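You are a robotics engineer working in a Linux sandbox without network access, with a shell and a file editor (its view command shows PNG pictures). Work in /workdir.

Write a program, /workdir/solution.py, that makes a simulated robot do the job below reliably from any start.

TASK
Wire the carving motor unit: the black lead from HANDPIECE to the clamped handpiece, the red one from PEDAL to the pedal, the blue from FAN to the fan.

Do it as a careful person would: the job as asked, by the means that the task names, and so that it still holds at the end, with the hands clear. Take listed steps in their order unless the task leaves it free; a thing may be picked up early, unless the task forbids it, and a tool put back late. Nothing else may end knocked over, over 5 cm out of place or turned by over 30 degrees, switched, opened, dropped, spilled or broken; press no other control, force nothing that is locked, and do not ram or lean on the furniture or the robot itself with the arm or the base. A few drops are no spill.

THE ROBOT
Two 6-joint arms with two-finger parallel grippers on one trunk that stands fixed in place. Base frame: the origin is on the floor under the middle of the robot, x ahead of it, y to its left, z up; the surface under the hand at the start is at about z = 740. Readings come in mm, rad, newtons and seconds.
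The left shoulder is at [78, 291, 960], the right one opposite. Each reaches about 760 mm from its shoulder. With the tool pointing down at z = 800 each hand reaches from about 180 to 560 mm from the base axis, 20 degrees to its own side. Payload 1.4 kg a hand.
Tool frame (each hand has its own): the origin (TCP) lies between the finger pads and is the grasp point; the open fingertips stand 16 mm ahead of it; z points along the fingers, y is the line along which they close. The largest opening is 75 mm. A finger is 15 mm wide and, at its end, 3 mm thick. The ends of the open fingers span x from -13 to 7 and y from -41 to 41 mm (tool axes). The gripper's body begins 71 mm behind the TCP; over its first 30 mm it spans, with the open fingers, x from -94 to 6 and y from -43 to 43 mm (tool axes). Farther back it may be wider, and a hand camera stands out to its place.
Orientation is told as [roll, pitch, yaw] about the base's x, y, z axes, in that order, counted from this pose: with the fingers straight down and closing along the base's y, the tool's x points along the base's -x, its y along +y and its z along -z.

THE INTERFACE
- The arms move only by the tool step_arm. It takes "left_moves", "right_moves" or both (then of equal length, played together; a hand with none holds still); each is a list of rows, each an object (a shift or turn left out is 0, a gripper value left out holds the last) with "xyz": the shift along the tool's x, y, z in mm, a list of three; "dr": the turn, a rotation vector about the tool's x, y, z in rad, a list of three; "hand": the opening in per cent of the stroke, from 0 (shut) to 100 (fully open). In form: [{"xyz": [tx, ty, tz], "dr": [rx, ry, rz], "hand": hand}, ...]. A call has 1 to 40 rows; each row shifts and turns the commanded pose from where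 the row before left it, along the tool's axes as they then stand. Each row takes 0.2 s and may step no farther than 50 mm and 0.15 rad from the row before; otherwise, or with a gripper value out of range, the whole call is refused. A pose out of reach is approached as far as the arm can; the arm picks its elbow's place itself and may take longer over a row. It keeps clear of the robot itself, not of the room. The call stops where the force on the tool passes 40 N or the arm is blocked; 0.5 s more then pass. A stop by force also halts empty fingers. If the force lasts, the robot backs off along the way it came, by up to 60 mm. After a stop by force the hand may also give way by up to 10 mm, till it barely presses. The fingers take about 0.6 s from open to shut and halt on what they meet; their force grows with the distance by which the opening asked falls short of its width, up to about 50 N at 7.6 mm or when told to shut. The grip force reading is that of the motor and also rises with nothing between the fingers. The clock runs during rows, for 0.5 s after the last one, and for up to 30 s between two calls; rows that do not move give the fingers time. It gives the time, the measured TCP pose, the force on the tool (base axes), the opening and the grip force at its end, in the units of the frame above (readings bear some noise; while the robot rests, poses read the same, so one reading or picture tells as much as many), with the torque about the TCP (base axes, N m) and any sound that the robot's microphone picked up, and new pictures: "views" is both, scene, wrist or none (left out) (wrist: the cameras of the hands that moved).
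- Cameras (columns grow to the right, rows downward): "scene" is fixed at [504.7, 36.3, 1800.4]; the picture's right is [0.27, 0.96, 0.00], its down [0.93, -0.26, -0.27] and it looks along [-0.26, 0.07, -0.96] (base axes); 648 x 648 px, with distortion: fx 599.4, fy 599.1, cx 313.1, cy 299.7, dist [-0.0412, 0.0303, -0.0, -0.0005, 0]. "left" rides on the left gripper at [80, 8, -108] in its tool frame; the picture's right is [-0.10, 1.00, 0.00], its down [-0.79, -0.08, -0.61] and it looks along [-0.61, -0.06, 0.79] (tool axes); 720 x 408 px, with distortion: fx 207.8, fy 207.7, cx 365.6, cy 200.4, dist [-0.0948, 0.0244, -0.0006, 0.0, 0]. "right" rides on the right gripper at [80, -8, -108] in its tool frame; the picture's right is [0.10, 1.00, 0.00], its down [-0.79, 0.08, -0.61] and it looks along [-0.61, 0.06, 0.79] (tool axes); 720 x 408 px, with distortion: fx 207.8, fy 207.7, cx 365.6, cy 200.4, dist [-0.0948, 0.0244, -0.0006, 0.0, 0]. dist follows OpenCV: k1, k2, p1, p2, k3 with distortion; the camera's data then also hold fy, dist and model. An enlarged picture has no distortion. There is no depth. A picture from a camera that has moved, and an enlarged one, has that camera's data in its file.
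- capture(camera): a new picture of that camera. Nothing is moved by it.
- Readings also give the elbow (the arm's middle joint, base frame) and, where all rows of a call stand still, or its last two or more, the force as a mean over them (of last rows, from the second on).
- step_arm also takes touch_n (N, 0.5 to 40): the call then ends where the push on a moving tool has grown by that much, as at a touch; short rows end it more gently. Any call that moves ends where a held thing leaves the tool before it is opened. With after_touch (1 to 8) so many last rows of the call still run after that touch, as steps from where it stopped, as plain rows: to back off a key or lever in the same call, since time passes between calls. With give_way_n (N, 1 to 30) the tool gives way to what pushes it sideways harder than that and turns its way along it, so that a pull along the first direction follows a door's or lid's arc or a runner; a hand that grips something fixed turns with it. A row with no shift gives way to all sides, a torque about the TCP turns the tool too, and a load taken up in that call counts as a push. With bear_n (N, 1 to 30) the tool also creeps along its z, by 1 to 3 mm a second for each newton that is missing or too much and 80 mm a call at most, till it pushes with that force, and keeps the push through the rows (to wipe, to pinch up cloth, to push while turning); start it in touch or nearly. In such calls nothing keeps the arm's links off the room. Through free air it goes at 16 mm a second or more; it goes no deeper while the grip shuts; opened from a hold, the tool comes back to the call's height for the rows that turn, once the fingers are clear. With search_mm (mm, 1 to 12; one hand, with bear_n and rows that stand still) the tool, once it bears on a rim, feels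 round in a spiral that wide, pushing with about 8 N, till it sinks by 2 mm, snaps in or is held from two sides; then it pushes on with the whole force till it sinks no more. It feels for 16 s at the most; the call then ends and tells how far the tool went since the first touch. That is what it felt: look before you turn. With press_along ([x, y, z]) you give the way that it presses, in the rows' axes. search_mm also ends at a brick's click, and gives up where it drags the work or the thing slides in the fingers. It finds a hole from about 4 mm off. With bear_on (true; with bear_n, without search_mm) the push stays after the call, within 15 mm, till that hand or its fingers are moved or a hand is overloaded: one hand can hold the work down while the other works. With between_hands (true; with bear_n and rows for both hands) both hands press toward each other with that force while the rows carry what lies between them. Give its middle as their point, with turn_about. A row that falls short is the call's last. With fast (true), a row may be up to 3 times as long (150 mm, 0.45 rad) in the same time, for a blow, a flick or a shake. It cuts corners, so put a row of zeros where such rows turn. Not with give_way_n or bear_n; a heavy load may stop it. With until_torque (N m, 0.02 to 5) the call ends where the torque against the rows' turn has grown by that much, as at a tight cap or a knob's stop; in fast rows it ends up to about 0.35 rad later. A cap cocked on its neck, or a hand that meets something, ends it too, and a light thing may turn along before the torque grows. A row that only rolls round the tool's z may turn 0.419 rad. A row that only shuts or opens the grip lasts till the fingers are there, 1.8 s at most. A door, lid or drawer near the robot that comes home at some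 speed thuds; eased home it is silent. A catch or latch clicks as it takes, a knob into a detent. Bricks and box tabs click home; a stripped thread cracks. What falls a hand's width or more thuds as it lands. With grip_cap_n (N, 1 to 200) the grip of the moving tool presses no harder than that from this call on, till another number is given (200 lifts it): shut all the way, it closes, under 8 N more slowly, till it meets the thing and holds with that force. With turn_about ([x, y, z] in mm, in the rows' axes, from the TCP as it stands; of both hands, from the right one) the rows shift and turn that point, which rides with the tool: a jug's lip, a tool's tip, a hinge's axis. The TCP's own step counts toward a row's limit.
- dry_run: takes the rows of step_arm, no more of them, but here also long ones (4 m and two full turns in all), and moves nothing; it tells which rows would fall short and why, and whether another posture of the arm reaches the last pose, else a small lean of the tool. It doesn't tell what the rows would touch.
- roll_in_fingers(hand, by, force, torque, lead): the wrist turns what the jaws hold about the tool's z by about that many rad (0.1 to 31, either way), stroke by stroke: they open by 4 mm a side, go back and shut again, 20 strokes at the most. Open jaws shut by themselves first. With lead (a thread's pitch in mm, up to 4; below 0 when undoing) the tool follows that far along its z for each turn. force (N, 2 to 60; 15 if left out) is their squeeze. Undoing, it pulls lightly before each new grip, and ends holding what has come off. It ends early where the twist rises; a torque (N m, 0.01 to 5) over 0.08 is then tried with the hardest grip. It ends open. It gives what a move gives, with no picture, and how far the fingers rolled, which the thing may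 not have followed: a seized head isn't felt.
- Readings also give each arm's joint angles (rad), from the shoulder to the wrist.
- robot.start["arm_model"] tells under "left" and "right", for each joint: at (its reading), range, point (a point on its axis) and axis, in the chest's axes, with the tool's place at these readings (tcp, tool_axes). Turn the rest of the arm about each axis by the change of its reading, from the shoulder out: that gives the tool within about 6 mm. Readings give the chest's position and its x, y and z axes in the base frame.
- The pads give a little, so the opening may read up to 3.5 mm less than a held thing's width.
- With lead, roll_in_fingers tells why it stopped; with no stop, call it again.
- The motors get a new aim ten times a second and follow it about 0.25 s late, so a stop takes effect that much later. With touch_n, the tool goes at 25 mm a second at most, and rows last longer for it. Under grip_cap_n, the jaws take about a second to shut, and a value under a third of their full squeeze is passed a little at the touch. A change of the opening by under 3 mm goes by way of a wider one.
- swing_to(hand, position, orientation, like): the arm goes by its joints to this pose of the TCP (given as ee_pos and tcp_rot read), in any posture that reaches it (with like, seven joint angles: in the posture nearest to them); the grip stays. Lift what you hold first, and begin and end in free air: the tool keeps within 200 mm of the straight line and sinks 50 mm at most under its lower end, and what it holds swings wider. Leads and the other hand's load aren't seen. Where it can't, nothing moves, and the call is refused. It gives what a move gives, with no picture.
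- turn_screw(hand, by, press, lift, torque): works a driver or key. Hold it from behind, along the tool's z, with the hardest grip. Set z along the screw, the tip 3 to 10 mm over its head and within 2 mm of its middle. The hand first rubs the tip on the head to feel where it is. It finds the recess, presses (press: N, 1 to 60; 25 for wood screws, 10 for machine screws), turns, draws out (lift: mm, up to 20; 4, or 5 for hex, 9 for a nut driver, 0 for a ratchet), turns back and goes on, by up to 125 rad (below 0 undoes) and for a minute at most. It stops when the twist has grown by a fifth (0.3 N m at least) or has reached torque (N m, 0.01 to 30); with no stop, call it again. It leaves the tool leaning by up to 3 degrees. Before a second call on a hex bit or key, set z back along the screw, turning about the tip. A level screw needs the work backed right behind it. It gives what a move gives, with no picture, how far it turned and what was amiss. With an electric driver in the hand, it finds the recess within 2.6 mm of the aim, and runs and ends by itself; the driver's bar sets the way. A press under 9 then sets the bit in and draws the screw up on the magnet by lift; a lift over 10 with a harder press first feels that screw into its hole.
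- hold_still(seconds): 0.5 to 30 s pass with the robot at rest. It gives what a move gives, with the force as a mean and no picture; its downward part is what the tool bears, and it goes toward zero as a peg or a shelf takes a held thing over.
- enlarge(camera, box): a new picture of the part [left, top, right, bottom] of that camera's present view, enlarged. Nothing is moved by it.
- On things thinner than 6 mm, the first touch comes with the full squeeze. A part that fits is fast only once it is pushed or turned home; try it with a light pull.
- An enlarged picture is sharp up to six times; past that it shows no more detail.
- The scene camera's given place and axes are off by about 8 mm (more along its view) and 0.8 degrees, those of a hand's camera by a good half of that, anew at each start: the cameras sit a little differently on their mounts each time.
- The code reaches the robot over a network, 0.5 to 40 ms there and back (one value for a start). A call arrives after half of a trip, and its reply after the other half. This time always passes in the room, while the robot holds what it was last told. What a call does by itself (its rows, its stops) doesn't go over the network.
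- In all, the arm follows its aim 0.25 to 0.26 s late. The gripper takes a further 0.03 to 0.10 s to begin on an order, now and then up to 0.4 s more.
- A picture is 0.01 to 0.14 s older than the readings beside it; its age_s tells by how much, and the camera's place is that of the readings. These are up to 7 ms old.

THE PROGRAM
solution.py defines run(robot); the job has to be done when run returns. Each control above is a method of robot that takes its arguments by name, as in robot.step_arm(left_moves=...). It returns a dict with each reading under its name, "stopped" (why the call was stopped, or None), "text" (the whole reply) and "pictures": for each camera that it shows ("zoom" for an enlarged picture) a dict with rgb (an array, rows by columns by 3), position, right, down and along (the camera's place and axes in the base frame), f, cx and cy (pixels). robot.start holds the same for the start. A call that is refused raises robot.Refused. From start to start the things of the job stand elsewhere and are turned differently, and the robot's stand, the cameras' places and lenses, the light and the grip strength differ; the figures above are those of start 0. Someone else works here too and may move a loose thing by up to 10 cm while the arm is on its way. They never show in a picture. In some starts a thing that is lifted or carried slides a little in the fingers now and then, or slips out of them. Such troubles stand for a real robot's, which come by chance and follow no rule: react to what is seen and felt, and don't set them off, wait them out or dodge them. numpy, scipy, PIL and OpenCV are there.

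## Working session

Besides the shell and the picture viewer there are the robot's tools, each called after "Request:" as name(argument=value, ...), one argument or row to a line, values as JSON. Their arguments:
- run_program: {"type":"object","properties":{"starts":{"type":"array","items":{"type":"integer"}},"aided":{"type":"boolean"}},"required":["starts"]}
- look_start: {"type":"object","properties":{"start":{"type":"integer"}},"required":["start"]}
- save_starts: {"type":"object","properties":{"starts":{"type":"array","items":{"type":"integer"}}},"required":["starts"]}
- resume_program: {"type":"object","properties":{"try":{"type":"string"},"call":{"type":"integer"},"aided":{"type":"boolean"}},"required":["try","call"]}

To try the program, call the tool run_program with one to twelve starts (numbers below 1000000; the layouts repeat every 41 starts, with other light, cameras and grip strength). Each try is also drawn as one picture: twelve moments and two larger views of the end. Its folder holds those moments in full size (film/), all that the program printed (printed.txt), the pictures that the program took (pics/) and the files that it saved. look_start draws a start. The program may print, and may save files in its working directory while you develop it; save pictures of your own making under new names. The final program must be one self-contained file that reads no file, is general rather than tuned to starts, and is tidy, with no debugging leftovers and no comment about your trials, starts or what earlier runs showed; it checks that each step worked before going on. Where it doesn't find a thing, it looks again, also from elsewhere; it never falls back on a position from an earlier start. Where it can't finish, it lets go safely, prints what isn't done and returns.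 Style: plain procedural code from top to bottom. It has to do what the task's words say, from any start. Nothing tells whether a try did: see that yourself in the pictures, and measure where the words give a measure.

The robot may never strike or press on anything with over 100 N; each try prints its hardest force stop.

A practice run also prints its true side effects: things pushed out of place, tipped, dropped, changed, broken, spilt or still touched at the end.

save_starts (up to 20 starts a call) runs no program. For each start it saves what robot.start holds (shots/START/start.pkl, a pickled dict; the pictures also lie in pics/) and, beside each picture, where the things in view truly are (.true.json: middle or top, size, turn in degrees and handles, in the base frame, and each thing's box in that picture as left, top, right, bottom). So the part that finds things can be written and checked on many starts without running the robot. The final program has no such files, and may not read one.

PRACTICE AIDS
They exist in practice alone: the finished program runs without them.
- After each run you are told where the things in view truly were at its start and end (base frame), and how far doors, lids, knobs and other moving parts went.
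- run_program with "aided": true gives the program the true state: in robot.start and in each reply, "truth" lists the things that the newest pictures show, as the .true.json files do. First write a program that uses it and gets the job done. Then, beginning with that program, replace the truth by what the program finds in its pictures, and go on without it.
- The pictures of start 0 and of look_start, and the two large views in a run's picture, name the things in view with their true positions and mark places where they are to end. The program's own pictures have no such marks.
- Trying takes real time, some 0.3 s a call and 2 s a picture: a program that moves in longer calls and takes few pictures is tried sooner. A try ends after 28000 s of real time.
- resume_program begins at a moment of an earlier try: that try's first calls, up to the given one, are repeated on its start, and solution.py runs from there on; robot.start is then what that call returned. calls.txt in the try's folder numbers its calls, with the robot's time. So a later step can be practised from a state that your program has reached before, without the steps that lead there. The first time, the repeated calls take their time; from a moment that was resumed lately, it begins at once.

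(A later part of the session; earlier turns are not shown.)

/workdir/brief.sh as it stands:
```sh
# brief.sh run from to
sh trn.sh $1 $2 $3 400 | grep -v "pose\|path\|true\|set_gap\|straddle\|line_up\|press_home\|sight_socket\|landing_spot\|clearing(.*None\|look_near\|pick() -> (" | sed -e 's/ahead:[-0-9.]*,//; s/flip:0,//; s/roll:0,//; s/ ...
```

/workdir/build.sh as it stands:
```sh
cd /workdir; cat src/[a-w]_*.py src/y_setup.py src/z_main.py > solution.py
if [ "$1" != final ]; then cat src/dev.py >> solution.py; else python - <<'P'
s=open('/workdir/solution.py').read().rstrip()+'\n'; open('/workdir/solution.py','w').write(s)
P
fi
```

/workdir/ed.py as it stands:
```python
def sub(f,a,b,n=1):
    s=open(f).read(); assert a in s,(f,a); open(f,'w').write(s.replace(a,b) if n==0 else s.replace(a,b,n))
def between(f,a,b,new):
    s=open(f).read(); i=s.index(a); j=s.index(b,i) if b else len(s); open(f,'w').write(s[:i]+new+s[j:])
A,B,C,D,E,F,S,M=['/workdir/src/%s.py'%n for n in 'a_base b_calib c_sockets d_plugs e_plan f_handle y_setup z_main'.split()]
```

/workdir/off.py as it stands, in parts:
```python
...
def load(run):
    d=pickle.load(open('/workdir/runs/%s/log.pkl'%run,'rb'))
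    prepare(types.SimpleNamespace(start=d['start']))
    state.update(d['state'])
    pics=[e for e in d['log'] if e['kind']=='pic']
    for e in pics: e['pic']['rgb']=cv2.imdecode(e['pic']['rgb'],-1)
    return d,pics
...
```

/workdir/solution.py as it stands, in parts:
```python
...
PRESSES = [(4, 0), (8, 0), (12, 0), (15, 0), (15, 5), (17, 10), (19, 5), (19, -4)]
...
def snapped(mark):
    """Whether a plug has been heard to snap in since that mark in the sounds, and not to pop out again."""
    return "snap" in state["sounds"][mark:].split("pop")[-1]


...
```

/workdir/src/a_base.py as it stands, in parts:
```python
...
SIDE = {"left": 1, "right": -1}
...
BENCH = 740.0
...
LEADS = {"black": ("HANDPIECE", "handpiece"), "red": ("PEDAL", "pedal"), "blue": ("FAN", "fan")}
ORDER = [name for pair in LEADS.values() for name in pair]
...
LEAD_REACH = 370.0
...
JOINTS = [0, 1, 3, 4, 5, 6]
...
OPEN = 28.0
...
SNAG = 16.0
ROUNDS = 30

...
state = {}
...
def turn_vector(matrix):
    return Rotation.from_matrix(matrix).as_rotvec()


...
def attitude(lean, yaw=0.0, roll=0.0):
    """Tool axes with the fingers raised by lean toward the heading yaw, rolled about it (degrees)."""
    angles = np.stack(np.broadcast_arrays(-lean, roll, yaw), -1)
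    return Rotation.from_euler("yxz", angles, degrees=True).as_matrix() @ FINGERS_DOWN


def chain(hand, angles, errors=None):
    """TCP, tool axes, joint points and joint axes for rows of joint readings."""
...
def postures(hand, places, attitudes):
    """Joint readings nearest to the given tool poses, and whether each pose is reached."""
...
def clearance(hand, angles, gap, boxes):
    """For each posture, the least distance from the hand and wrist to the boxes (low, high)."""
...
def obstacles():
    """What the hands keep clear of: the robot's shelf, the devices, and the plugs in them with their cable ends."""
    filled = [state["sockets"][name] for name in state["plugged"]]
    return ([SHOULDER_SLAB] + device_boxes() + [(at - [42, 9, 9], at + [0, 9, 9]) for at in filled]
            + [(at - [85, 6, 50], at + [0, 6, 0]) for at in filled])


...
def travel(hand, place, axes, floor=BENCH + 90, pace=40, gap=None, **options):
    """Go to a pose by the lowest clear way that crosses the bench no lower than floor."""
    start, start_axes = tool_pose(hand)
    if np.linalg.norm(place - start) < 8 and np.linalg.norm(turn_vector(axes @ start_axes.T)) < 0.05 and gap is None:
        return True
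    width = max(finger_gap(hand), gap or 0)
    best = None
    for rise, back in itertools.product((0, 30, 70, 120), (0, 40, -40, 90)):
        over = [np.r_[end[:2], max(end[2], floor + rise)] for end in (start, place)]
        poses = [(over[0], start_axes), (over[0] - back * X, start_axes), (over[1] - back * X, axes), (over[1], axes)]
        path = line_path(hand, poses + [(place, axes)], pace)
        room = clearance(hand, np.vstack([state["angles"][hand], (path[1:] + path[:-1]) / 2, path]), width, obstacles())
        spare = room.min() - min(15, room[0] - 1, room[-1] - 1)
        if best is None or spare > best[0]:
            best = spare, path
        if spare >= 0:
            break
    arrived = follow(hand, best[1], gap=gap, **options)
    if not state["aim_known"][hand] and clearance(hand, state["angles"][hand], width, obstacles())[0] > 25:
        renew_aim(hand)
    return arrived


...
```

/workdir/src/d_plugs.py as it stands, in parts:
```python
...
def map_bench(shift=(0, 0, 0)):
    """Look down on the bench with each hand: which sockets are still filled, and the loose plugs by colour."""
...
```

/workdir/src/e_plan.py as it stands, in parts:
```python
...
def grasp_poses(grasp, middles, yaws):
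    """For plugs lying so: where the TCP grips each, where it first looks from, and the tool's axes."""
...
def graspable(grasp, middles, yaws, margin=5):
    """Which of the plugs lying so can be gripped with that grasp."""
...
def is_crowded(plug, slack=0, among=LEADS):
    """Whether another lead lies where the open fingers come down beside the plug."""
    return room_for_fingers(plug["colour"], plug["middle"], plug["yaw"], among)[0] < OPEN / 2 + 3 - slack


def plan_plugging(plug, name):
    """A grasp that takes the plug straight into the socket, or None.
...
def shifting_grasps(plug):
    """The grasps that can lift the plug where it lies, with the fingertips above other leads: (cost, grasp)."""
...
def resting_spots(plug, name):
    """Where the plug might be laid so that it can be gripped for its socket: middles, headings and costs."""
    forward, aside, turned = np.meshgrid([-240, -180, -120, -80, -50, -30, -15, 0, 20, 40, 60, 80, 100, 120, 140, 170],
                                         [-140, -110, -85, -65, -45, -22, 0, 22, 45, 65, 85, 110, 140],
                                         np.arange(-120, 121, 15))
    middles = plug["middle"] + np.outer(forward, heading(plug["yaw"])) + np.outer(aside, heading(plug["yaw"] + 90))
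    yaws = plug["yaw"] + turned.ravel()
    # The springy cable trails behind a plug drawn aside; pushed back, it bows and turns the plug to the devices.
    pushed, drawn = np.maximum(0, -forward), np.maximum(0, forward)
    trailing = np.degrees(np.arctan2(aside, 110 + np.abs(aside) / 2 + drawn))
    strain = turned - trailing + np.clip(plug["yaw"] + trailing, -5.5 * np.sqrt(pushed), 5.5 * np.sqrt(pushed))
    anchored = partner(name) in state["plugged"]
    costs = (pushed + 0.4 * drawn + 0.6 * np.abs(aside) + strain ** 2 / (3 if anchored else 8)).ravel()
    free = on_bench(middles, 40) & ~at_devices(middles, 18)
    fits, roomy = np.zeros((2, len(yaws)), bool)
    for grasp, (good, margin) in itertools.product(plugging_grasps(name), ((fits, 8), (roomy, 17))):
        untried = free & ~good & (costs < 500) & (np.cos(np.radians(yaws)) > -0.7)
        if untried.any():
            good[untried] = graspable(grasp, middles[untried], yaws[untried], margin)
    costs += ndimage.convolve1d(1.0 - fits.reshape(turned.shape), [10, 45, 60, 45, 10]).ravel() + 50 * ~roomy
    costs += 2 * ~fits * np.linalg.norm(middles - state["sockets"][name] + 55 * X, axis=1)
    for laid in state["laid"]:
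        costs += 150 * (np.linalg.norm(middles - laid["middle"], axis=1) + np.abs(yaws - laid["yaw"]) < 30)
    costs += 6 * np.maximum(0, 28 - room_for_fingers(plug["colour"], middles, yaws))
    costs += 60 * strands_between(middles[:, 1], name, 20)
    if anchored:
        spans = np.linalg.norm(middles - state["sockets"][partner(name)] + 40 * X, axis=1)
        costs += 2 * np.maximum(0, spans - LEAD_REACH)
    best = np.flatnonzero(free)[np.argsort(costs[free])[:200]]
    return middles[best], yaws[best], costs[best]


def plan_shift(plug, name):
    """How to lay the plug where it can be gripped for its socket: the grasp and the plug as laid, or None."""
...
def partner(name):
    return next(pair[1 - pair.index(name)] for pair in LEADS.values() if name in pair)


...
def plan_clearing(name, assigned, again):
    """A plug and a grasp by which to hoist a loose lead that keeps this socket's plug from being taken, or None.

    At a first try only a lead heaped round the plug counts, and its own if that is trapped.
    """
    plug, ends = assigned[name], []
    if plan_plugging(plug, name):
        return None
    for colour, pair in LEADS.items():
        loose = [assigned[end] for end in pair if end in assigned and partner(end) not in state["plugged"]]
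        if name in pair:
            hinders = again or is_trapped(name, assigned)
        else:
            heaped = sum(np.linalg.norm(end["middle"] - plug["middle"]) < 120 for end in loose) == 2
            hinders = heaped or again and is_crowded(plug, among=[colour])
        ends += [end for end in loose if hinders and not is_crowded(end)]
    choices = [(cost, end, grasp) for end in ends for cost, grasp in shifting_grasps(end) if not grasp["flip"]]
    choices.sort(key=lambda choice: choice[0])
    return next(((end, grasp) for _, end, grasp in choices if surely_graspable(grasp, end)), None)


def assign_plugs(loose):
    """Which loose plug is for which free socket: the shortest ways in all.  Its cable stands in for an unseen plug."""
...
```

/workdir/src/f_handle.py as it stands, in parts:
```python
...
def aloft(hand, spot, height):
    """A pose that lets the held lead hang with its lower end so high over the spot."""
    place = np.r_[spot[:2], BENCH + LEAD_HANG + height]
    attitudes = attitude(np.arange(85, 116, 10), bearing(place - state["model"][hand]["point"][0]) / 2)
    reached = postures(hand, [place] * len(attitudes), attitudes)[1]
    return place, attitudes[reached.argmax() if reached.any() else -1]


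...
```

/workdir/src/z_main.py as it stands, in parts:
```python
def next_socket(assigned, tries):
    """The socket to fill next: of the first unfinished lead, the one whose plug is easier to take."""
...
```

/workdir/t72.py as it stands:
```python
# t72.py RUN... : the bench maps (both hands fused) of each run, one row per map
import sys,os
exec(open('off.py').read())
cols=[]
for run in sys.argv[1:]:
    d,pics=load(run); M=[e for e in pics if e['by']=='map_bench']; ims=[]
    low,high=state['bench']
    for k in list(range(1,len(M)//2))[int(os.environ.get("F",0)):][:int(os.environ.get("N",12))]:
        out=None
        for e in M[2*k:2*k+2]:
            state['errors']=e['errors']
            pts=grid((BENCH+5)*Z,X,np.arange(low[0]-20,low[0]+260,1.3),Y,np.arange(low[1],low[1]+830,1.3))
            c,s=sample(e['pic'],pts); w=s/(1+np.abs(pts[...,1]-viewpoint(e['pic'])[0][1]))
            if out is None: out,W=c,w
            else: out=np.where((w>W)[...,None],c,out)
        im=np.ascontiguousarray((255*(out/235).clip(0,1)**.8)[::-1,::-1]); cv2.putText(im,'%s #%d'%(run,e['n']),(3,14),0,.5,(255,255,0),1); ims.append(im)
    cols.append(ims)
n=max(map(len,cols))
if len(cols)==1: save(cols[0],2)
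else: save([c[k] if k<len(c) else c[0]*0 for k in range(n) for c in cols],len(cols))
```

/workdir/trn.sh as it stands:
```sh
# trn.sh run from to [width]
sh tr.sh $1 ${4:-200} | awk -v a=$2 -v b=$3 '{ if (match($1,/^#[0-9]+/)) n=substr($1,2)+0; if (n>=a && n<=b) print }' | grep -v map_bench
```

View /workdir/tmp/m.png

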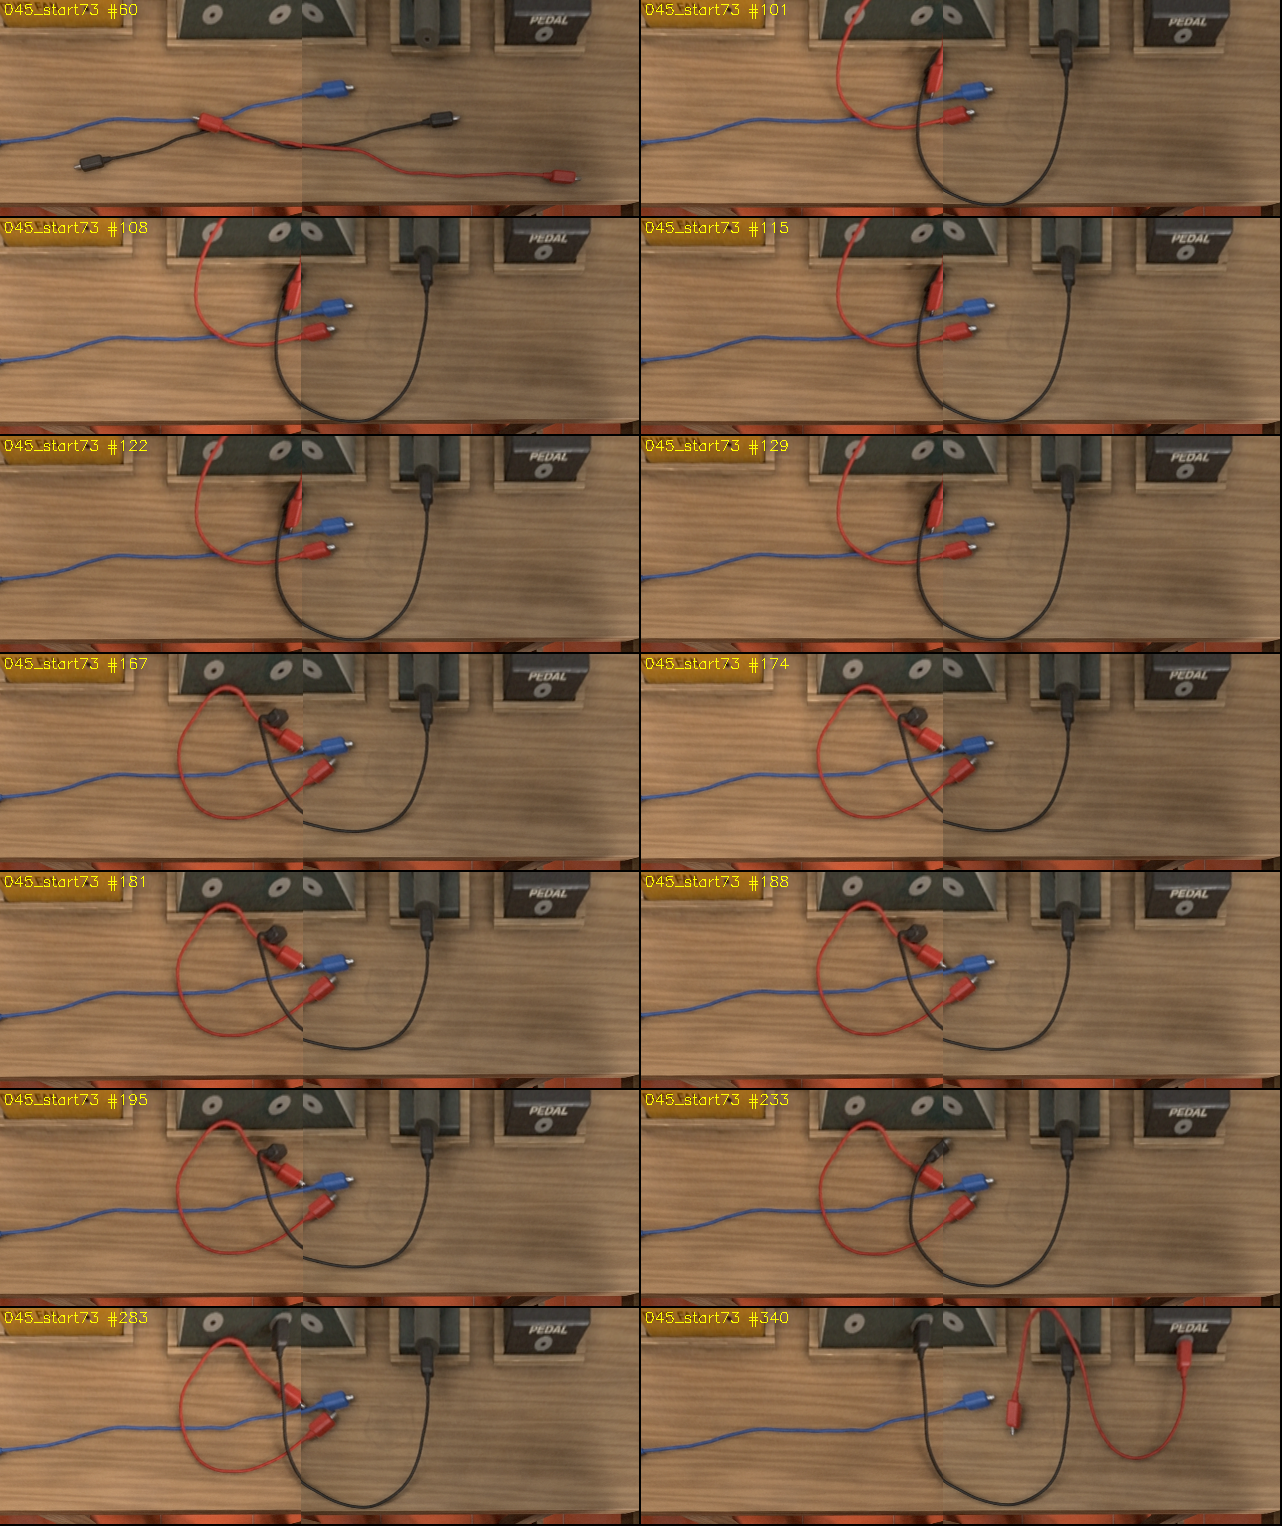

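```bash
cd /workdir && F=14 N=16 python t72.py 045_start73; cp tmp/m.png tmp/m1.png; sh brief.sh 045_start114 60 900 | grep -v "next_socket\|grasp \[" | head -60; N=12 python t72.py 045_start114
```

```text
 #75 153.1 ['heard: thud']
#76 hoist(handpiece) -> None
 #91 176.9 ['heard: snap']
#101 plan_shift(HANDPIECE) -> ({left,lean:30,roll:12,lift:2.50}, {black,0.69,[335.8 15.8],yaw:-93})
#117 plan_shift(HANDPIECE) -> ({left,lean:45,lift:4}, {black,0.71,[433.3 49.1],yaw:-19.50})
 #153 276.1 ['heard: snap']
#163 plan_shift(pedal) -> ({left,lean:30,lift:4}, {red,0.82,[ 394.9 -102.1 ],yaw:-72})
#179 plan_clearing(pedal) -> ({red,0.86,[ 397.7 -100. ],yaw:-88.50}, {left,lean:30,lift:4})
#191 hoist(PEDAL) -> None
#196 set_aside(PEDAL) -> None
#200 plan_shift(PEDAL) -> ({left,lean:30,lift:4}, {red,0.84,[381.8 -82.1],yaw:-6})
#227 hoist(PEDAL) -> None
 #243 514.6 ['heard: snap']
#253 plan_shift(pedal) -> ({right,lean:15,flip:180,lift:4}, {red,0.86,[ 395.4 -372.1 ],yaw:-111})
 #266 557.3 ['right hand out of reach, approached as far as the arm can: row 15 (row 15: joint 6 at its end (1 is at the shoulder)
 #269 560.2 ['right hand out of reach, approached as far as the arm can: row 6 (row 6: joint 6 at its end (1 is at the shoulder); 
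 #270 561.7 ['right hand out of reach, approached as far as the arm can: row 5 (row 5: joint 6 at its end (1 is at the shoulder); 
 #272 564.7 ['right hand out of reach, approached as far as the arm can: row 2 (row 2: joint 6 at its end (1 is at the shoulder); 
 #277 569.5 ['right hand out of reach, approached as far as the arm can: row 2 (row 2: joint 6 at its end (1 is at the shoulder); 
#277 pick() -> None
 #278 570.3 ['right hand out of reach, approached as far as the arm can: row 1 (row 1: joint 6 at its end (1 is at the shoulder); 
 #283 575.4 ['right hand out of reach, approached as far as the arm can: row 2 (row 2: joint 6 at its end (1 is at the shoulder); 
 #288 580.8 ['right hand out of reach, approached as far as the arm can: row 1 (row 1: joint 6 at its end (1 is at the shoulder); 
 #289 581.6 ['right hand out of reach, approached as far as the arm can: row 1 (row 1: joint 6 at its end (1 is at the shoulder); 
 #292 585.1 ['right hand out of reach, approached as far as the arm can: row 1 (row 1: joint 5, 6 at its end (1 is at the shoulder
#292 work_plug(PEDAL) -> None
 #293 585.8 ['right hand out of reach, approached as far as the arm can: row 1 (row 1: joint 5, 6 at its end (1 is at the shoulder
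 #298 592.6 ['right hand out of reach, approached as far as the arm can: row 1 (row 1: joint 5, 6 at its end (1 is at the shoulder
 #299 593.4 ['right hand out of reach, approached as far as the arm can: row 1 (row 1: joint 5, 6 at its end (1 is at the shoulder
 #302 596.8 ['right hand out of reach, approached as far as the arm can: row 1 (row 1: joint 5, 6 at its end (1 is at the shoulder
#302 work_plug(PEDAL) -> None
 #303 597.5 ['right hand out of reach, approached as far as the arm can: row 1 (row 1: joint 5, 6 at its end (1 is at the shoulder
 #308 603.8 ['right hand out of reach, approached as far as the arm can: row 1 (row 1: joint 5, 6 at its end (1 is at the shoulder
 #309 604.5 ['right hand out of reach, approached as far as the arm can: row 1 (row 1: joint 5, 6 at its end (1 is at the shoulder
 #312 607.9 ['right hand out of reach, approached as far as the arm can: row 1 (row 1: joint 5, 6 at its end (1 is at the shoulder
#312 work_plug(PEDAL) -> None
 #313 608.7 ['right hand out of reach, approached as far as the arm can: row 1 (row 1: joint 5, 6 at its end (1 is at the shoulder
 #318 614.3 ['right hand out of reach, approached as far as the arm can: row 1 (row 1: joint 5, 6 at its end (1 is at the shoulder
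 #319 615.0 ['right hand out of reach, approached as far as the arm can: row 1 (row 1: joint 5, 6 at its end (1 is at the shoulder
 #322 618.4 ['right hand out of reach, approached as far as the arm can: row 1 (row 1: joint 5, 6 at its end (1 is at the shoulder
#322 work_plug(PEDAL) -> None
 #323 619.3 ['right hand out of reach, approached as far as the arm can: row 1 (row 1: joint 5, 6 at its end (1 is at the shoulder
 #328 626.0 ['right hand out of reach, approached as far as the arm can: row 1 (row 1: joint 5, 6 at its end (1 is at the shoulder
 #329 626.8 ['right hand out of reach, approached as far as the arm can: row 1 (row 1: joint 5, 6 at its end (1 is at the shoulder
 #332 630.2 ['right hand out of reach, approached as far as the arm can: row 1 (row 1: joint 5, 6 at its end (1 is at the shoulder
#332 work_plug(PEDAL) -> None
 #333 631.0 ['right hand out of reach, approached as far as the arm can: row 1 (row 1: joint 5, 6 at its end (1 is at the shoulder
 #338 637.2 ['right hand out of reach, approached as far as the arm can: row 1 (row 1: joint 5, 6 at its end (1 is at the shoulder
 #339 637.9 ['right hand out of reach, approached as far as the arm can: row 1 (row 1: joint 5, 6 at its end (1 is at the shoulder
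 #342 641.3 ['right hand out of reach, approached as far as the arm can: row 1 (row 1: joint 5, 6 at its end (1 is at the shoulder
#342 work_plug(PEDAL) -> None
 #343 642.1 ['right hand out of reach, approached as far as the arm can: row 1 (row 1: joint 5, 6 at its end (1 is at the shoulder
 #348 647.7 ['right hand out of reach, approached as far as the arm can: row 1 (row 1: joint 5, 6 at its end (1 is at the shoulder
 #349 648.4 ['right hand out of reach, approached as far as the arm can: row 1 (row 1: joint 5, 6 at its end (1 is at the shoulder
 #352 651.8 ['right hand out of reach, approached as far as the arm can: row 1 (row 1: joint 5, 6 at its end (1 is at the shoulder
#352 work_plug(PEDAL) -> None
 #353 652.6 ['right hand out of reach, approached as far as the arm can: row 1 (row 1: joint 5, 6 at its end (1 is at the shoulder
 #358 659.5 ['right hand out of reach, approached as far as the arm can: row 1 (row 1: joint 5, 6 at its end (1 is at the shoulder
 #359 660.3 ['right hand out of reach, approached as far as the arm can: row 1 (row 1: joint 5, 6 at its end (1 is at the shoulder
 #362 663.8 ['right hand out of reach, approached as far as the arm can: row 1 (row 1: joint 5, 6 at its end (1 is at the shoulder
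```

View /workdir/tmp/m1.png

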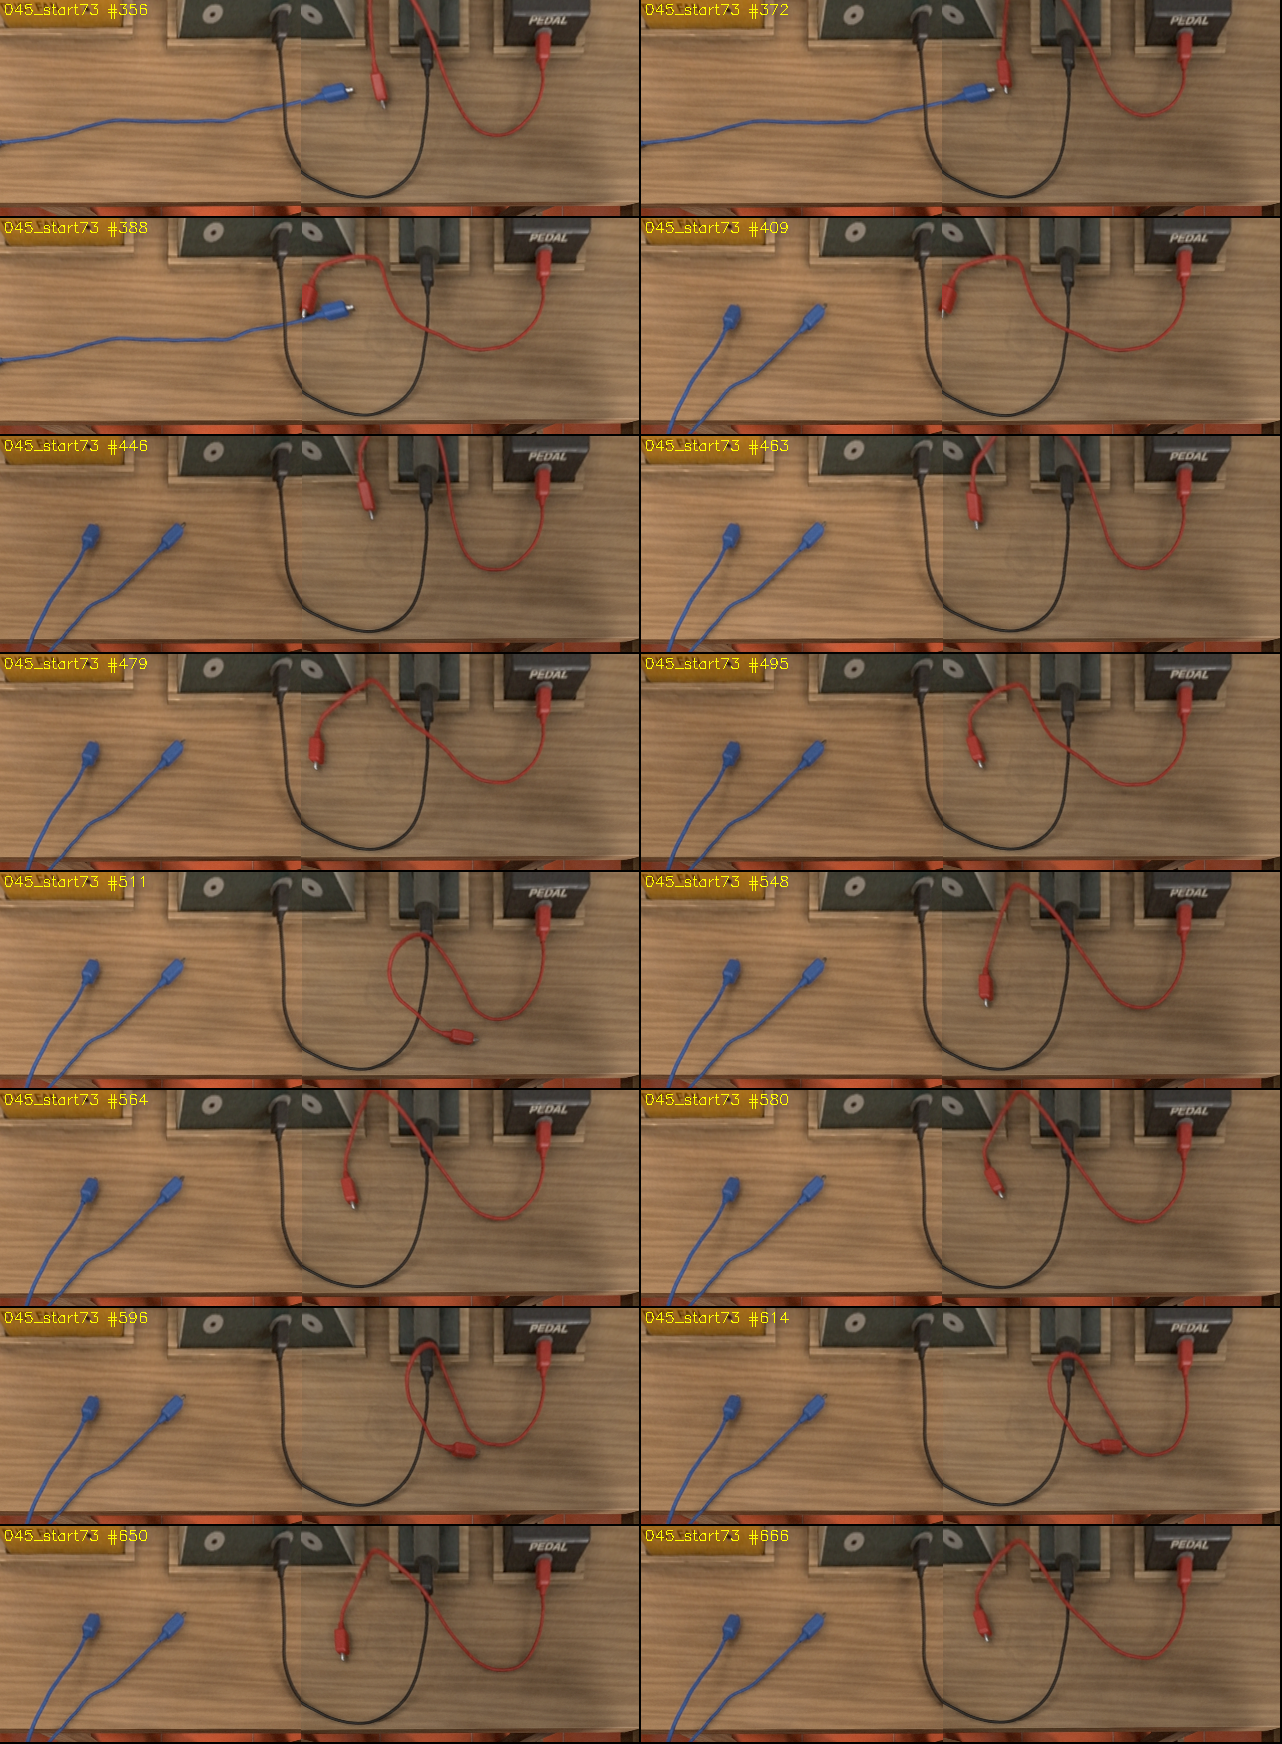

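View /workdir/tmp/m.png

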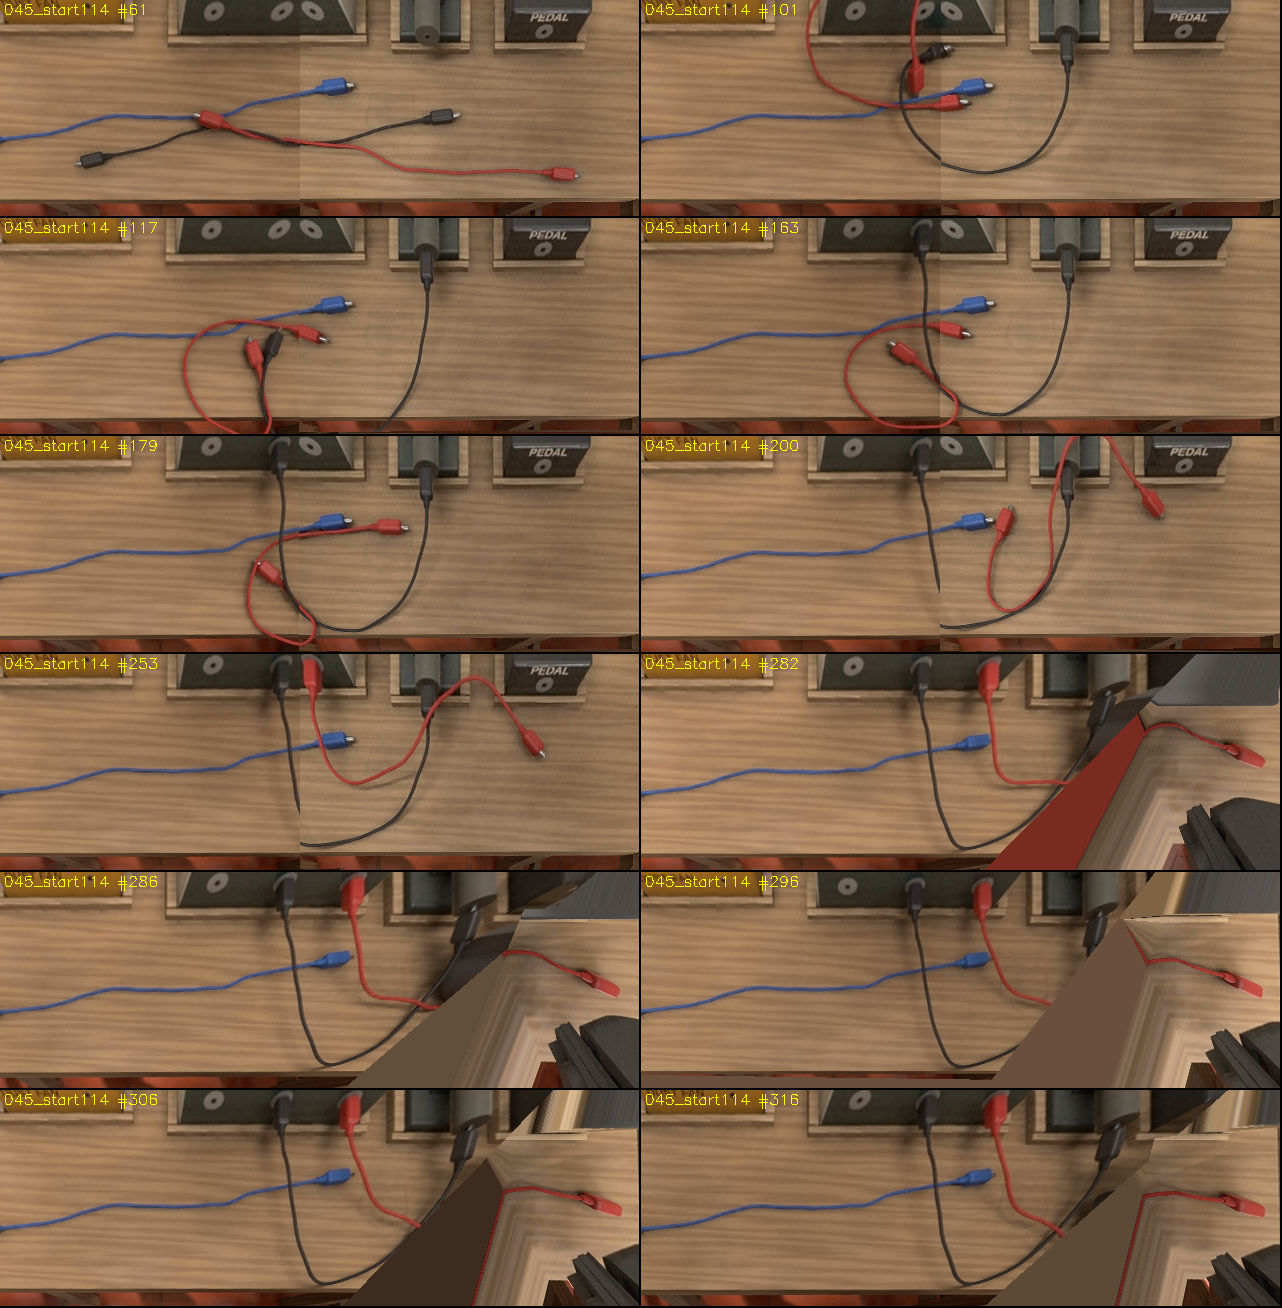

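```bash
cd /workdir && cat > t76.py <<'E'
import sys
exec(open('off.py').read())
np.set_printoptions(precision=2)
d,pics=load('045_start114'); print(state['model']['right']['range'].T)
for e in d['log']:
    if e['kind']=='call' and 262<=e['n']<=284 and (e['name']=='swing_to' or 'right_moves' in e['args']):
        print(e['n'],e['name'],e['stack'][-5:-2],len(e['args'].get('right_moves',[])),e['command']['right'],np.array(e['reply']['right_joint angles'])[JOINTS],np.array(e['reply']['right_ee_pos']).round())
        if e['n'] in(266,278): print([l[:900] for l in e['reply']['text'].split('\n') if 'reach' in l])
E
python t76.py; sh trn.sh 045_start114 253 277 150 | grep look_near; grep -c "out of reach" runs/0[34]*/trace.txt | grep -v ":0"
```

```text
[[-2.58 -1.54  0.03 -1.54  0.03 -2.06]
 [ 3.02  2.06  3.05  1.54  3.11  2.06]]
262 step_arm ['move', 'follow', 'command'] 7 [-0.23  0.56  2.09  0.49  1.3  -1.45] [-0.22  0.53  2.09  0.5   1.3  -1.44] [ 378. -369.  758.]
263 step_arm ['lay_down', 'let_go', 'g'] 3 [-0.23  0.56  2.09  0.49  1.3  -1.45] [-0.22  0.54  2.09  0.5   1.3  -1.44] [ 378. -370.  757.]
264 step_arm ['move', 'follow', 'command'] 9 [-0.18  0.34  1.97  0.78  1.3  -1.39] [-0.18  0.36  1.99  0.76  1.3  -1.4 ] [ 384. -357.  831.]
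266 step_arm ['travel', 'follow', 'command'] 40 [-0.06  0.43  1.9   0.96  2.01  1.88] [ 0.13  0.67  1.67  1.26  1.8  -2.04] [ 386. -336.  829.]
['right hand out of reach, approached as far as the arm can: row 15 (row 15: joint 6 at its end (1 is at the shoulder); short by 3.0 mm and 0.105 rad)']
267 swing_to ['g', 'pick', 'approach'] 0 [ 0.13  0.67  1.67  1.26  1.8  -2.04] [ 0.13  0.67  1.67  1.26  1.8  -2.04] [ 386. -336.  829.]
269 step_arm ['move', 'follow', 'command'] 31 [-0.07  0.57  1.96  0.77  2.01  1.88] [ 0.25  0.83  1.62  1.36  2.04 -2.04] [ 383. -331.  813.]
270 step_arm ['move', 'follow', 'command'] 29 [-0.07  0.57  1.96  0.79  1.99  1.88] [ 0.32  0.94  1.62  1.41  2.21 -2.04] [ 381. -332.  805.]
271 step_arm ['move', 'follow', 'command'] 29 [-0.07  0.57  1.96  0.79  1.99  1.88] [ 0.37  0.97  1.74  1.37  2.54 -2.04] [ 395. -342.  816.]
272 step_arm ['move', 'follow', 'command'] 26 [-0.06  0.62  1.97  0.74  1.99  1.89] [ 0.37  0.96  1.81  1.34  2.68 -2.05] [ 400. -346.  823.]
273 step_arm ['straddle', 'touch_down', 'command'] 2 [ 0.37  0.97  1.81  1.33  2.68 -2.05] [ 0.37  0.96  1.82  1.32  2.68 -2.05] [ 400. -346.  822.]
274 step_arm ['straddle', 'touch_down', 'command'] 2 [ 0.37  0.98  1.81  1.32  2.68 -2.05] [ 0.37  0.96  1.82  1.32  2.68 -2.05] [ 399. -346.  822.]
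275 step_arm ['straddle', 'touch_down', 'command'] 1 [ 0.37  0.97  1.81  1.33  2.68 -2.05] [ 0.37  0.96  1.81  1.32  2.68 -2.05] [ 400. -346.  822.]
276 step_arm ['pick', 'let_go', 'g'] 3 [ 0.37  0.97  1.81  1.33  2.68 -2.05] [ 0.37  0.96  1.81  1.32  2.68 -2.05] [ 400. -346.  822.]
277 step_arm ['move', 'follow', 'command'] 9 [ 0.28  0.85  2.71 -1.49  3.06  2.01] [ 0.38  0.96  1.86  1.31  2.79 -2.05] [ 403. -347.  827.]
278 step_arm ['travel', 'follow', 'command'] 31 [ 0.45 -0.04  1.88  1.1   1.67  0.49] [ 0.38  0.97  1.9   1.28  2.85 -2.06] [ 401. -348.  827.]
['right hand out of reach, approached as far as the arm can: row 1 (row 1: joint 6 at its end (1 is at the shoulder); short by 3.0 mm and 0.052 rad)']
281 swing_to ['wire_up', 'g', 'map_bench'] 0 [ 0.38  0.97  1.9   1.28  2.85 -2.06] [ 0.38  0.97  1.91  1.28  2.86 -2.06] [ 402. -347.  828.]
283 step_arm ['travel', 'follow', 'command'] 30 [0.67 0.03 1.81 1.13 1.71 0.71] [ 0.38  0.98  1.95  1.25  2.95 -2.05] [ 403. -347.  828.]
#256 t=537 look_near(right) -> {red,0.93,[ 402.6 -283.8 ],yaw:-141}
#265 t=553 look_near(right) -> {red,0.93,[ 391.9 -368.1 ],yaw:-111}
#268 t=558 look_near(right) -> {red,0.94,[ 386.4 -371.6 ],yaw:-111}
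runs/042_start81/trace.txt:3
runs/045_start114/trace.txt:96
```

```bash
cd /workdir && cat > t77.py <<'E'
# continuity of travel paths between random graspable poses
import sys
exec(open('off.py').read())
d,pics=load('045_start114'); state['plugged']={}
rng=np.random.default_rng(0); rec=[]
follow=lambda hand,path,**k: rec.append(path) or True
for hand in SIDE:
    P=[]
    while len(P)<60:
        g=dict(hand=hand,lean=rng.choice([0,15,30,45]),ahead=5,roll=rng.choice([0,0,12,-12,24,-24]),flip=0,lift=4)
        m=np.array([rng.uniform(270,440),rng.uniform(-400,480),747.5]); y=rng.uniform(-180,180)
        if graspable(g,m,y,1)[0] and (abs(y)>50 or rng.random()<.3): P.append(grasp_poses(g,m,y)[1:])
    P+=[(np.array([265.0, SIDE[hand] * 420, BENCH + 235]), attitude(5))]*5+[aloft(hand,np.array([400,y]),150) for y in (-250,-100,0,100,250)]
    out=[]
    for _ in range(150):
        a,b=[P[i] for i in rng.choice(len(P),2,replace=False)]
        state['angles'][hand]=postures(hand,*a)[0][0]; state['aim_known'][hand]=True; rec.clear()
        travel(hand,*b)
        if rec:
            p=np.vstack([state['angles'][hand],rec[0]]); out.append((np.abs(np.diff(p,axis=0)).max(),clearance(hand,p,OPEN,obstacles()).min(),np.abs(p[-1,5]-p[0,5])))
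    out=np.array(out); np.set_printoptions(precision=2); print(hand,out[np.argsort(-out[:,0])[:10]].T,np.sort(out[:,1])[:8])
E
python t77.py; python - <<'E'
exec(open('ed.py').read())
sub(A,'''    best = None
    for rise, back in itertools.product((0, 30, 70, 120), (0, 40, -40, 90)):
        over = [np.r_[end[:2], max(end[2], floor + rise)] for end in (start, place)]
        poses = [(over[0], start_axes), (over[0] - back * X, start_axes), (over[1] - back * X, axes), (over[1], axes)]
''','''    halfway = chain(hand, (state["angles"][hand] + postures(hand, place, axes)[0]) / 2)[1][0]
    best = None
    for rise, back in itertools.product((0, 30, 70, 120), (0, 40, -40, 90)):
        over = [np.r_[end[:2], max(end[2], floor + rise)] for end in (start, place)]
        poses = [(over[0], start_axes), (over[0] - back * X, start_axes), (over[1] - back * X, axes), (over[1], axes)]
        if spin > 1.8:
            # A wide turn goes the way round that the wrist allows, which may be the longer one.
            poses.insert(2, (np.mean(over, axis=0) - back * X, halfway))
''')
sub(A,'''    if np.linalg.norm(place - start) < 8 and np.linalg.norm(turn_vector(axes @ start_axes.T)) < 0.05 and gap is None:
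''','''    spin = np.linalg.norm(turn_vector(axes @ start_axes.T))
    if np.linalg.norm(place - start) < 8 and spin < 0.05 and gap is None:
''')
E
python t77.py
```

```text
left [[ 4.    4.    4.    4.    4.    4.    4.    4.    4.    4.  ]
 [41.04 59.81 37.48 18.38 27.45  3.13 51.06 36.95 39.65  1.94]
 [ 3.7   3.76  3.58  3.31  2.34  2.84  3.23  3.44  1.95  2.94]] [1.94 1.94 1.94 1.94 1.94 1.99 2.28 2.28]
right [[ 4.    4.    4.    4.    4.    4.    4.    4.    4.    4.  ]
 [84.55 39.62 30.02 24.07 45.33 38.97 51.14 67.43 15.52 18.31]
 [ 3.24  2.7   2.73  2.12  1.72  2.24  2.05  2.74  2.86  2.05]] [15.52 17.01 17.67 18.31 18.4  18.73 18.73 18.74]
left [[ 0.54  0.44  0.43  0.37  0.32  0.31  0.31  0.3   0.29  0.29]
 [65.41  1.94 21.61  1.99 21.61 33.61 87.06 71.49  2.28 21.61]
 [ 0.31  0.97  1.04  1.29  0.93  2.14  1.77  1.71  1.38  2.48]] [1.94 1.94 1.94 1.94 1.94 1.99 2.28 2.28]
right [[  0.7    0.69   0.68   0.62   0.55   0.53   0.48   0.35   0.33   0.31]
 [ 73.66 107.59  50.58  79.55  36.47  38.83  71.92  73.66  19.33  73.66]
 [  0.36   2.25   0.15   0.5    1.07   0.96   0.96   0.63   0.66   0.21]] [17.01 17.67 18.52 18.73 18.73 18.73 18.73 19.01]
```

```bash
cd /workdir && python - <<'E'
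exec(open('ed.py').read())
sub(A,'''    spin = np.linalg.norm(turn_vector(axes @ start_axes.T))
    if np.linalg.norm(place - start) < 8 and spin < 0.05 and gap is None:
''','''    if np.linalg.norm(place - start) < 8 and np.linalg.norm(turn_vector(axes @ start_axes.T)) < 0.05 and gap is None:
''')
sub(A,"if spin > 1.8:","if np.linalg.norm(turn_vector(halfway @ start_axes.T)) > 1:")
sub(A,"ROUNDS = 30","ROUNDS = 45")
sub(E,"        ends += [end for end in loose if hinders and not is_crowded(end)]\n","        ends += [end for end in loose if hinders and not is_crowded(end, among=map(colour_for, state[\"plugged\"]))]\n")
sub(E,'''    choices = [(cost, end, grasp) for end in ends for cost, grasp in shifting_grasps(end) if not grasp["flip"]]
''','''    choices = [(cost + 40 * is_crowded(end), end, grasp)
               for end in ends for cost, grasp in shifting_grasps(end) if not grasp["flip"]]
''')
E
python t77.py; cat > t78.py <<'E'
# t78.py RUN:n ... : the planner's choice at these maps
import sys
exec(open('off.py').read())
last=None
for a in sys.argv[1:]:
    rn,n=a.split(':'); n=int(n)
    if rn: d,pics=load(rn); M=[e for e in pics if e['by']=='map_bench']
    k=min(range(len(M)//2),key=lambda k:abs(M[2*k+1]['n']-n))
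    state['map']={c:np.zeros((0,2)) for c in LEADS}
    it=iter(M[2*k:2*k+2]); e=M[2*k]
    state.update(errors=e['errors'],sockets=e['sockets'],plugged=dict(e['plugged']),failed=[],laid=[])
    shoot=lambda *a:next(it)['pic']; travel=lambda *a,**k:True
    loose=map_bench(); assigned=assign_plugs(loose); name=next_socket(assigned,dict.fromkeys(ORDER,0))
    p=assigned[name]; c=plan_clearing(name,assigned,False); g=plan_plugging(p,name); s=plan_shift(p,name)
    print(a,name,p['middle'][:2].round(),p['yaw'],'direct',g and g['hand'],'clear',c and (c[0]['colour'],c[0]['middle'][:2].round(),list(c[1].values())),'shift',s and (list(s[0].values()),s[1]['middle'][:2].round(),float(s[1]['yaw']),bool(plan_plugging(s[1],name))))
E
python t78.py 045_start73:101 :167 :233 :283 :340 :388 :446 :511 :548 :596 :614 :650 045_start114:101 :117 :163 :253
```

```text
left [[ 0.54  0.43  0.37  0.37  0.32  0.32  0.31  0.3   0.29  0.29]
 [65.41 21.61  1.99 87.06  1.94 21.61 33.61 71.49  2.28 21.61]
 [ 0.31  1.04  1.29  1.77  0.97  0.93  2.14  1.71  1.38  2.48]] [1.94 1.94 1.94 1.94 1.94 1.99 2.28 2.28]
right [[  0.7    0.69   0.68   0.62   0.55   0.53   0.48   0.46   0.33   0.31]
 [ 73.66 107.59  50.58  79.55  36.47  38.83  71.92  73.66  19.33  73.66]
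 [  0.36   2.25   0.15   0.5    1.07   0.96   0.96   0.63   0.66   0.21]] [17.01 17.67 18.52 18.73 18.73 18.73 18.73 19.01]
045_start73:101 HANDPIECE [436.  26.] -12.0 direct None clear ('red', array([369.,  -5.]), ['left', 15, 3.5, 0, 0, 4.0]) shift (['left', 45, 6.5, 0, 0, 4.0], array([431.,  73.]), 3.0, True)
:167 HANDPIECE [437.  54.] -93.0 direct None clear ('red', array([367., -11.]), ['left', 15, 3.5, 0, 0, 4.0]) shift (['left', 15, -5.5, 12, 0, 2.5], array([345., -81.]), -108.0, True)
:233 HANDPIECE [441.  20.] -49.5 direct None clear ('red', array([367., -12.]), ['left', 15, 3.5, 0, 0, 4.0]) shift (['left', 45, 6.5, 12, 0, 2.5], array([ 361., -101.]), -79.5, True)
:283 pedal [368. -13.] -51.0 direct None clear None shift (['left', 15, 3.5, 0, 0, 4.0], array([341., -15.]), -36.0, True)
:340 PEDAL [381. -79.] -184.5 direct None clear None shift (['left', 30, 5.0, 0, 180, 4.0], array([411., -81.]), -154.5, False)
:388 PEDAL [415.   4.] 165.0 direct None clear None shift (['left', 45, 6.5, 0, 180, 4.0], array([393., -78.]), 195.0, False)
:446 PEDAL [441. -71.] -168.0 direct None clear None shift (['left', 45, 6.5, 0, 180, 4.0], array([432., -27.]), -183.0, False)
:511 PEDAL [ 305. -193.] -102.0 direct None clear None shift (['left', 30, 5.0, 0, 0, 4.0], array([ 308., -178.]), -72.0, True)
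:548 PEDAL [370. -43.] -180.0 direct None clear None shift (['left', 30, 5.0, 0, 180, 4.0], array([400., -43.]), -150.0, False)
:596 PEDAL [ 334. -196.] -100.5 direct None clear None shift (['right', 0, 2.0, -12, 0, 2.5], array([ 327., -235.]), -100.5, True)
:614 PEDAL [ 338. -196.] 102.0 direct right clear None shift (['right', 30, 5.0, 0, 0, 4.0], array([ 363., -206.]), 72.0, True)
:650 PEDAL [369. -39.] -178.5 direct None clear None shift (['left', 30, 5.0, 0, 180, 4.0], array([399., -38.]), -148.5, False)
045_start114:101 HANDPIECE [447.  24.] -78.0 direct None clear ('red', array([383.,   5.]), ['left', 15, 3.5, 0, 0, 4.0]) shift (['left', 30, 5.0, 12, 0, 2.5], array([336.,  16.]), -93.0, True)
:117 HANDPIECE [351.  55.] -19.5 direct None clear None shift (['left', 45, 6.5, 0, 0, 4.0], array([433.,  49.]), -19.5, True)
:163 pedal [372.   5.] -102.0 direct None clear None shift (['left', 30, 5.0, 0, 0, 4.0], array([ 395., -102.]), -72.0, False)
:253 pedal [ 401. -284.] -141.0 direct None clear None shift (['right', 15, 3.5, 0, 180, 4.0], array([ 395., -372.]), -111.0, True)
```

```bash
cd /workdir && python - <<'E'
exec(open('ed.py').read())
sub(E,'''    costs += 2 * ~fits * np.linalg.norm(middles - state["sockets"][name] + 55 * X, axis=1)
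''','''    costs += ~fits * (2 * np.linalg.norm(middles - socket + 55 * X, axis=1) + 900 * backward)
''')
sub(E,'''        untried = free & ~good & (costs < 500) & (np.cos(np.radians(yaws)) > -0.7)
''','''        untried = free & ~good & (costs < 500) & (backward < 0.7)
''')
sub(E,'''    yaws = plug["yaw"] + turned.ravel()
''','''    yaws = plug["yaw"] + turned.ravel()
    backward = np.maximum(0, -np.cos(np.radians(yaws)))
    socket, anchor = state["sockets"][name], state["sockets"][partner(name)]
''')
sub(E,'''        spans = np.linalg.norm(middles - state["sockets"][partner(name)] + 40 * X, axis=1)
        costs += 2 * np.maximum(0, spans - LEAD_REACH)
''','''        costs += 2 * np.maximum(0, np.linalg.norm(middles - anchor + 40 * X, axis=1) - LEAD_REACH)
        # A plug that points at the robot is turned away from its lead's other end, or the cable coils up.
        costs += 900 * backward * (np.sin(np.radians(yaws)) * (anchor - socket)[1] > 0)
''')
E
python t78.py 045_start73:340 :356 :388 :446 :479 :548 :650 045_start114:253
```

```text
045_start73:340 PEDAL [381. -79.] -184.5 direct None clear None shift (['left', 15, 3.5, 0, 180, 4.0], array([313.,  67.]), -229.5, True)
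:356 PEDAL [406. -87.] -168.0 direct None clear None shift (['left', 30, 5.0, 0, 180, 4.0], array([319.,  38.]), -228.0, False)
:388 PEDAL [415.   4.] 165.0 direct None clear None shift (['left', 45, 6.5, 0, 180, 4.0], array([321., 117.]), 120.0, True)
:446 PEDAL [441. -71.] -168.0 direct None clear None shift (['left', 45, 6.5, 0, 180, 4.0], array([314.,  45.]), -228.0, False)
:479 PEDAL [393.  -7.] -183.0 direct None clear None shift (['left', 30, 5.0, 0, 180, 4.0], array([319., 107.]), -228.0, True)
:548 PEDAL [370. -43.] -180.0 direct None clear None shift (['left', 15, 3.5, 0, 180, 4.0], array([310.,  97.]), -240.0, True)
:650 PEDAL [369. -39.] -178.5 direct None clear None shift (['left', 15, 3.5, 0, 180, 4.0], array([326., 100.]), -238.5, True)
045_start114:253 pedal [ 401. -284.] -141.0 direct None clear None shift (['right', 15, 3.5, 0, 180, 4.0], array([ 395., -372.]), -111.0, True)
```

```bash
cd /workdir && cat > src/inject2.py <<'E'

# dev only: leave one plug standing unlatched in its socket, as if it had snapped and popped
_press, _plug_in = press_home, plug_in
_U = dict(at=int(np.random.default_rng().integers(2, 6)), on=False, done=False)
def press_home(hand, tip, hole, lean):
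    if not _U['on']: return _press(hand, tip, hole, lean)
    keep = PRESSES[:]; PRESSES[:] = keep[:2]; mark = len(state['sounds'])
    _press(hand, tip, hole, lean); PRESSES[:] = keep
    if snapped(mark): _U['on'] = False
    else: state['sounds'] += 'snap'
def plug_in(name, grasp, grip):
    _U['on'] = not _U['done'] and len(state['plugged']) >= _U['at'] and state['sockets']['HANDPIECE'][1] < 35
    r = _plug_in(name, grasp, grip)
    if _U['on'] and r: state['sounds'] += 'pop'; _U['done'] = True; print('UNLATCHED', name, state['robot'].n)
    _U['on'] = False
    return r
E
sh build.sh final && awk 'length>120' solution.py; python -c "import solution"; sh build.sh; cat src/inject2.py >> solution.py
```

```text
(no output)
```

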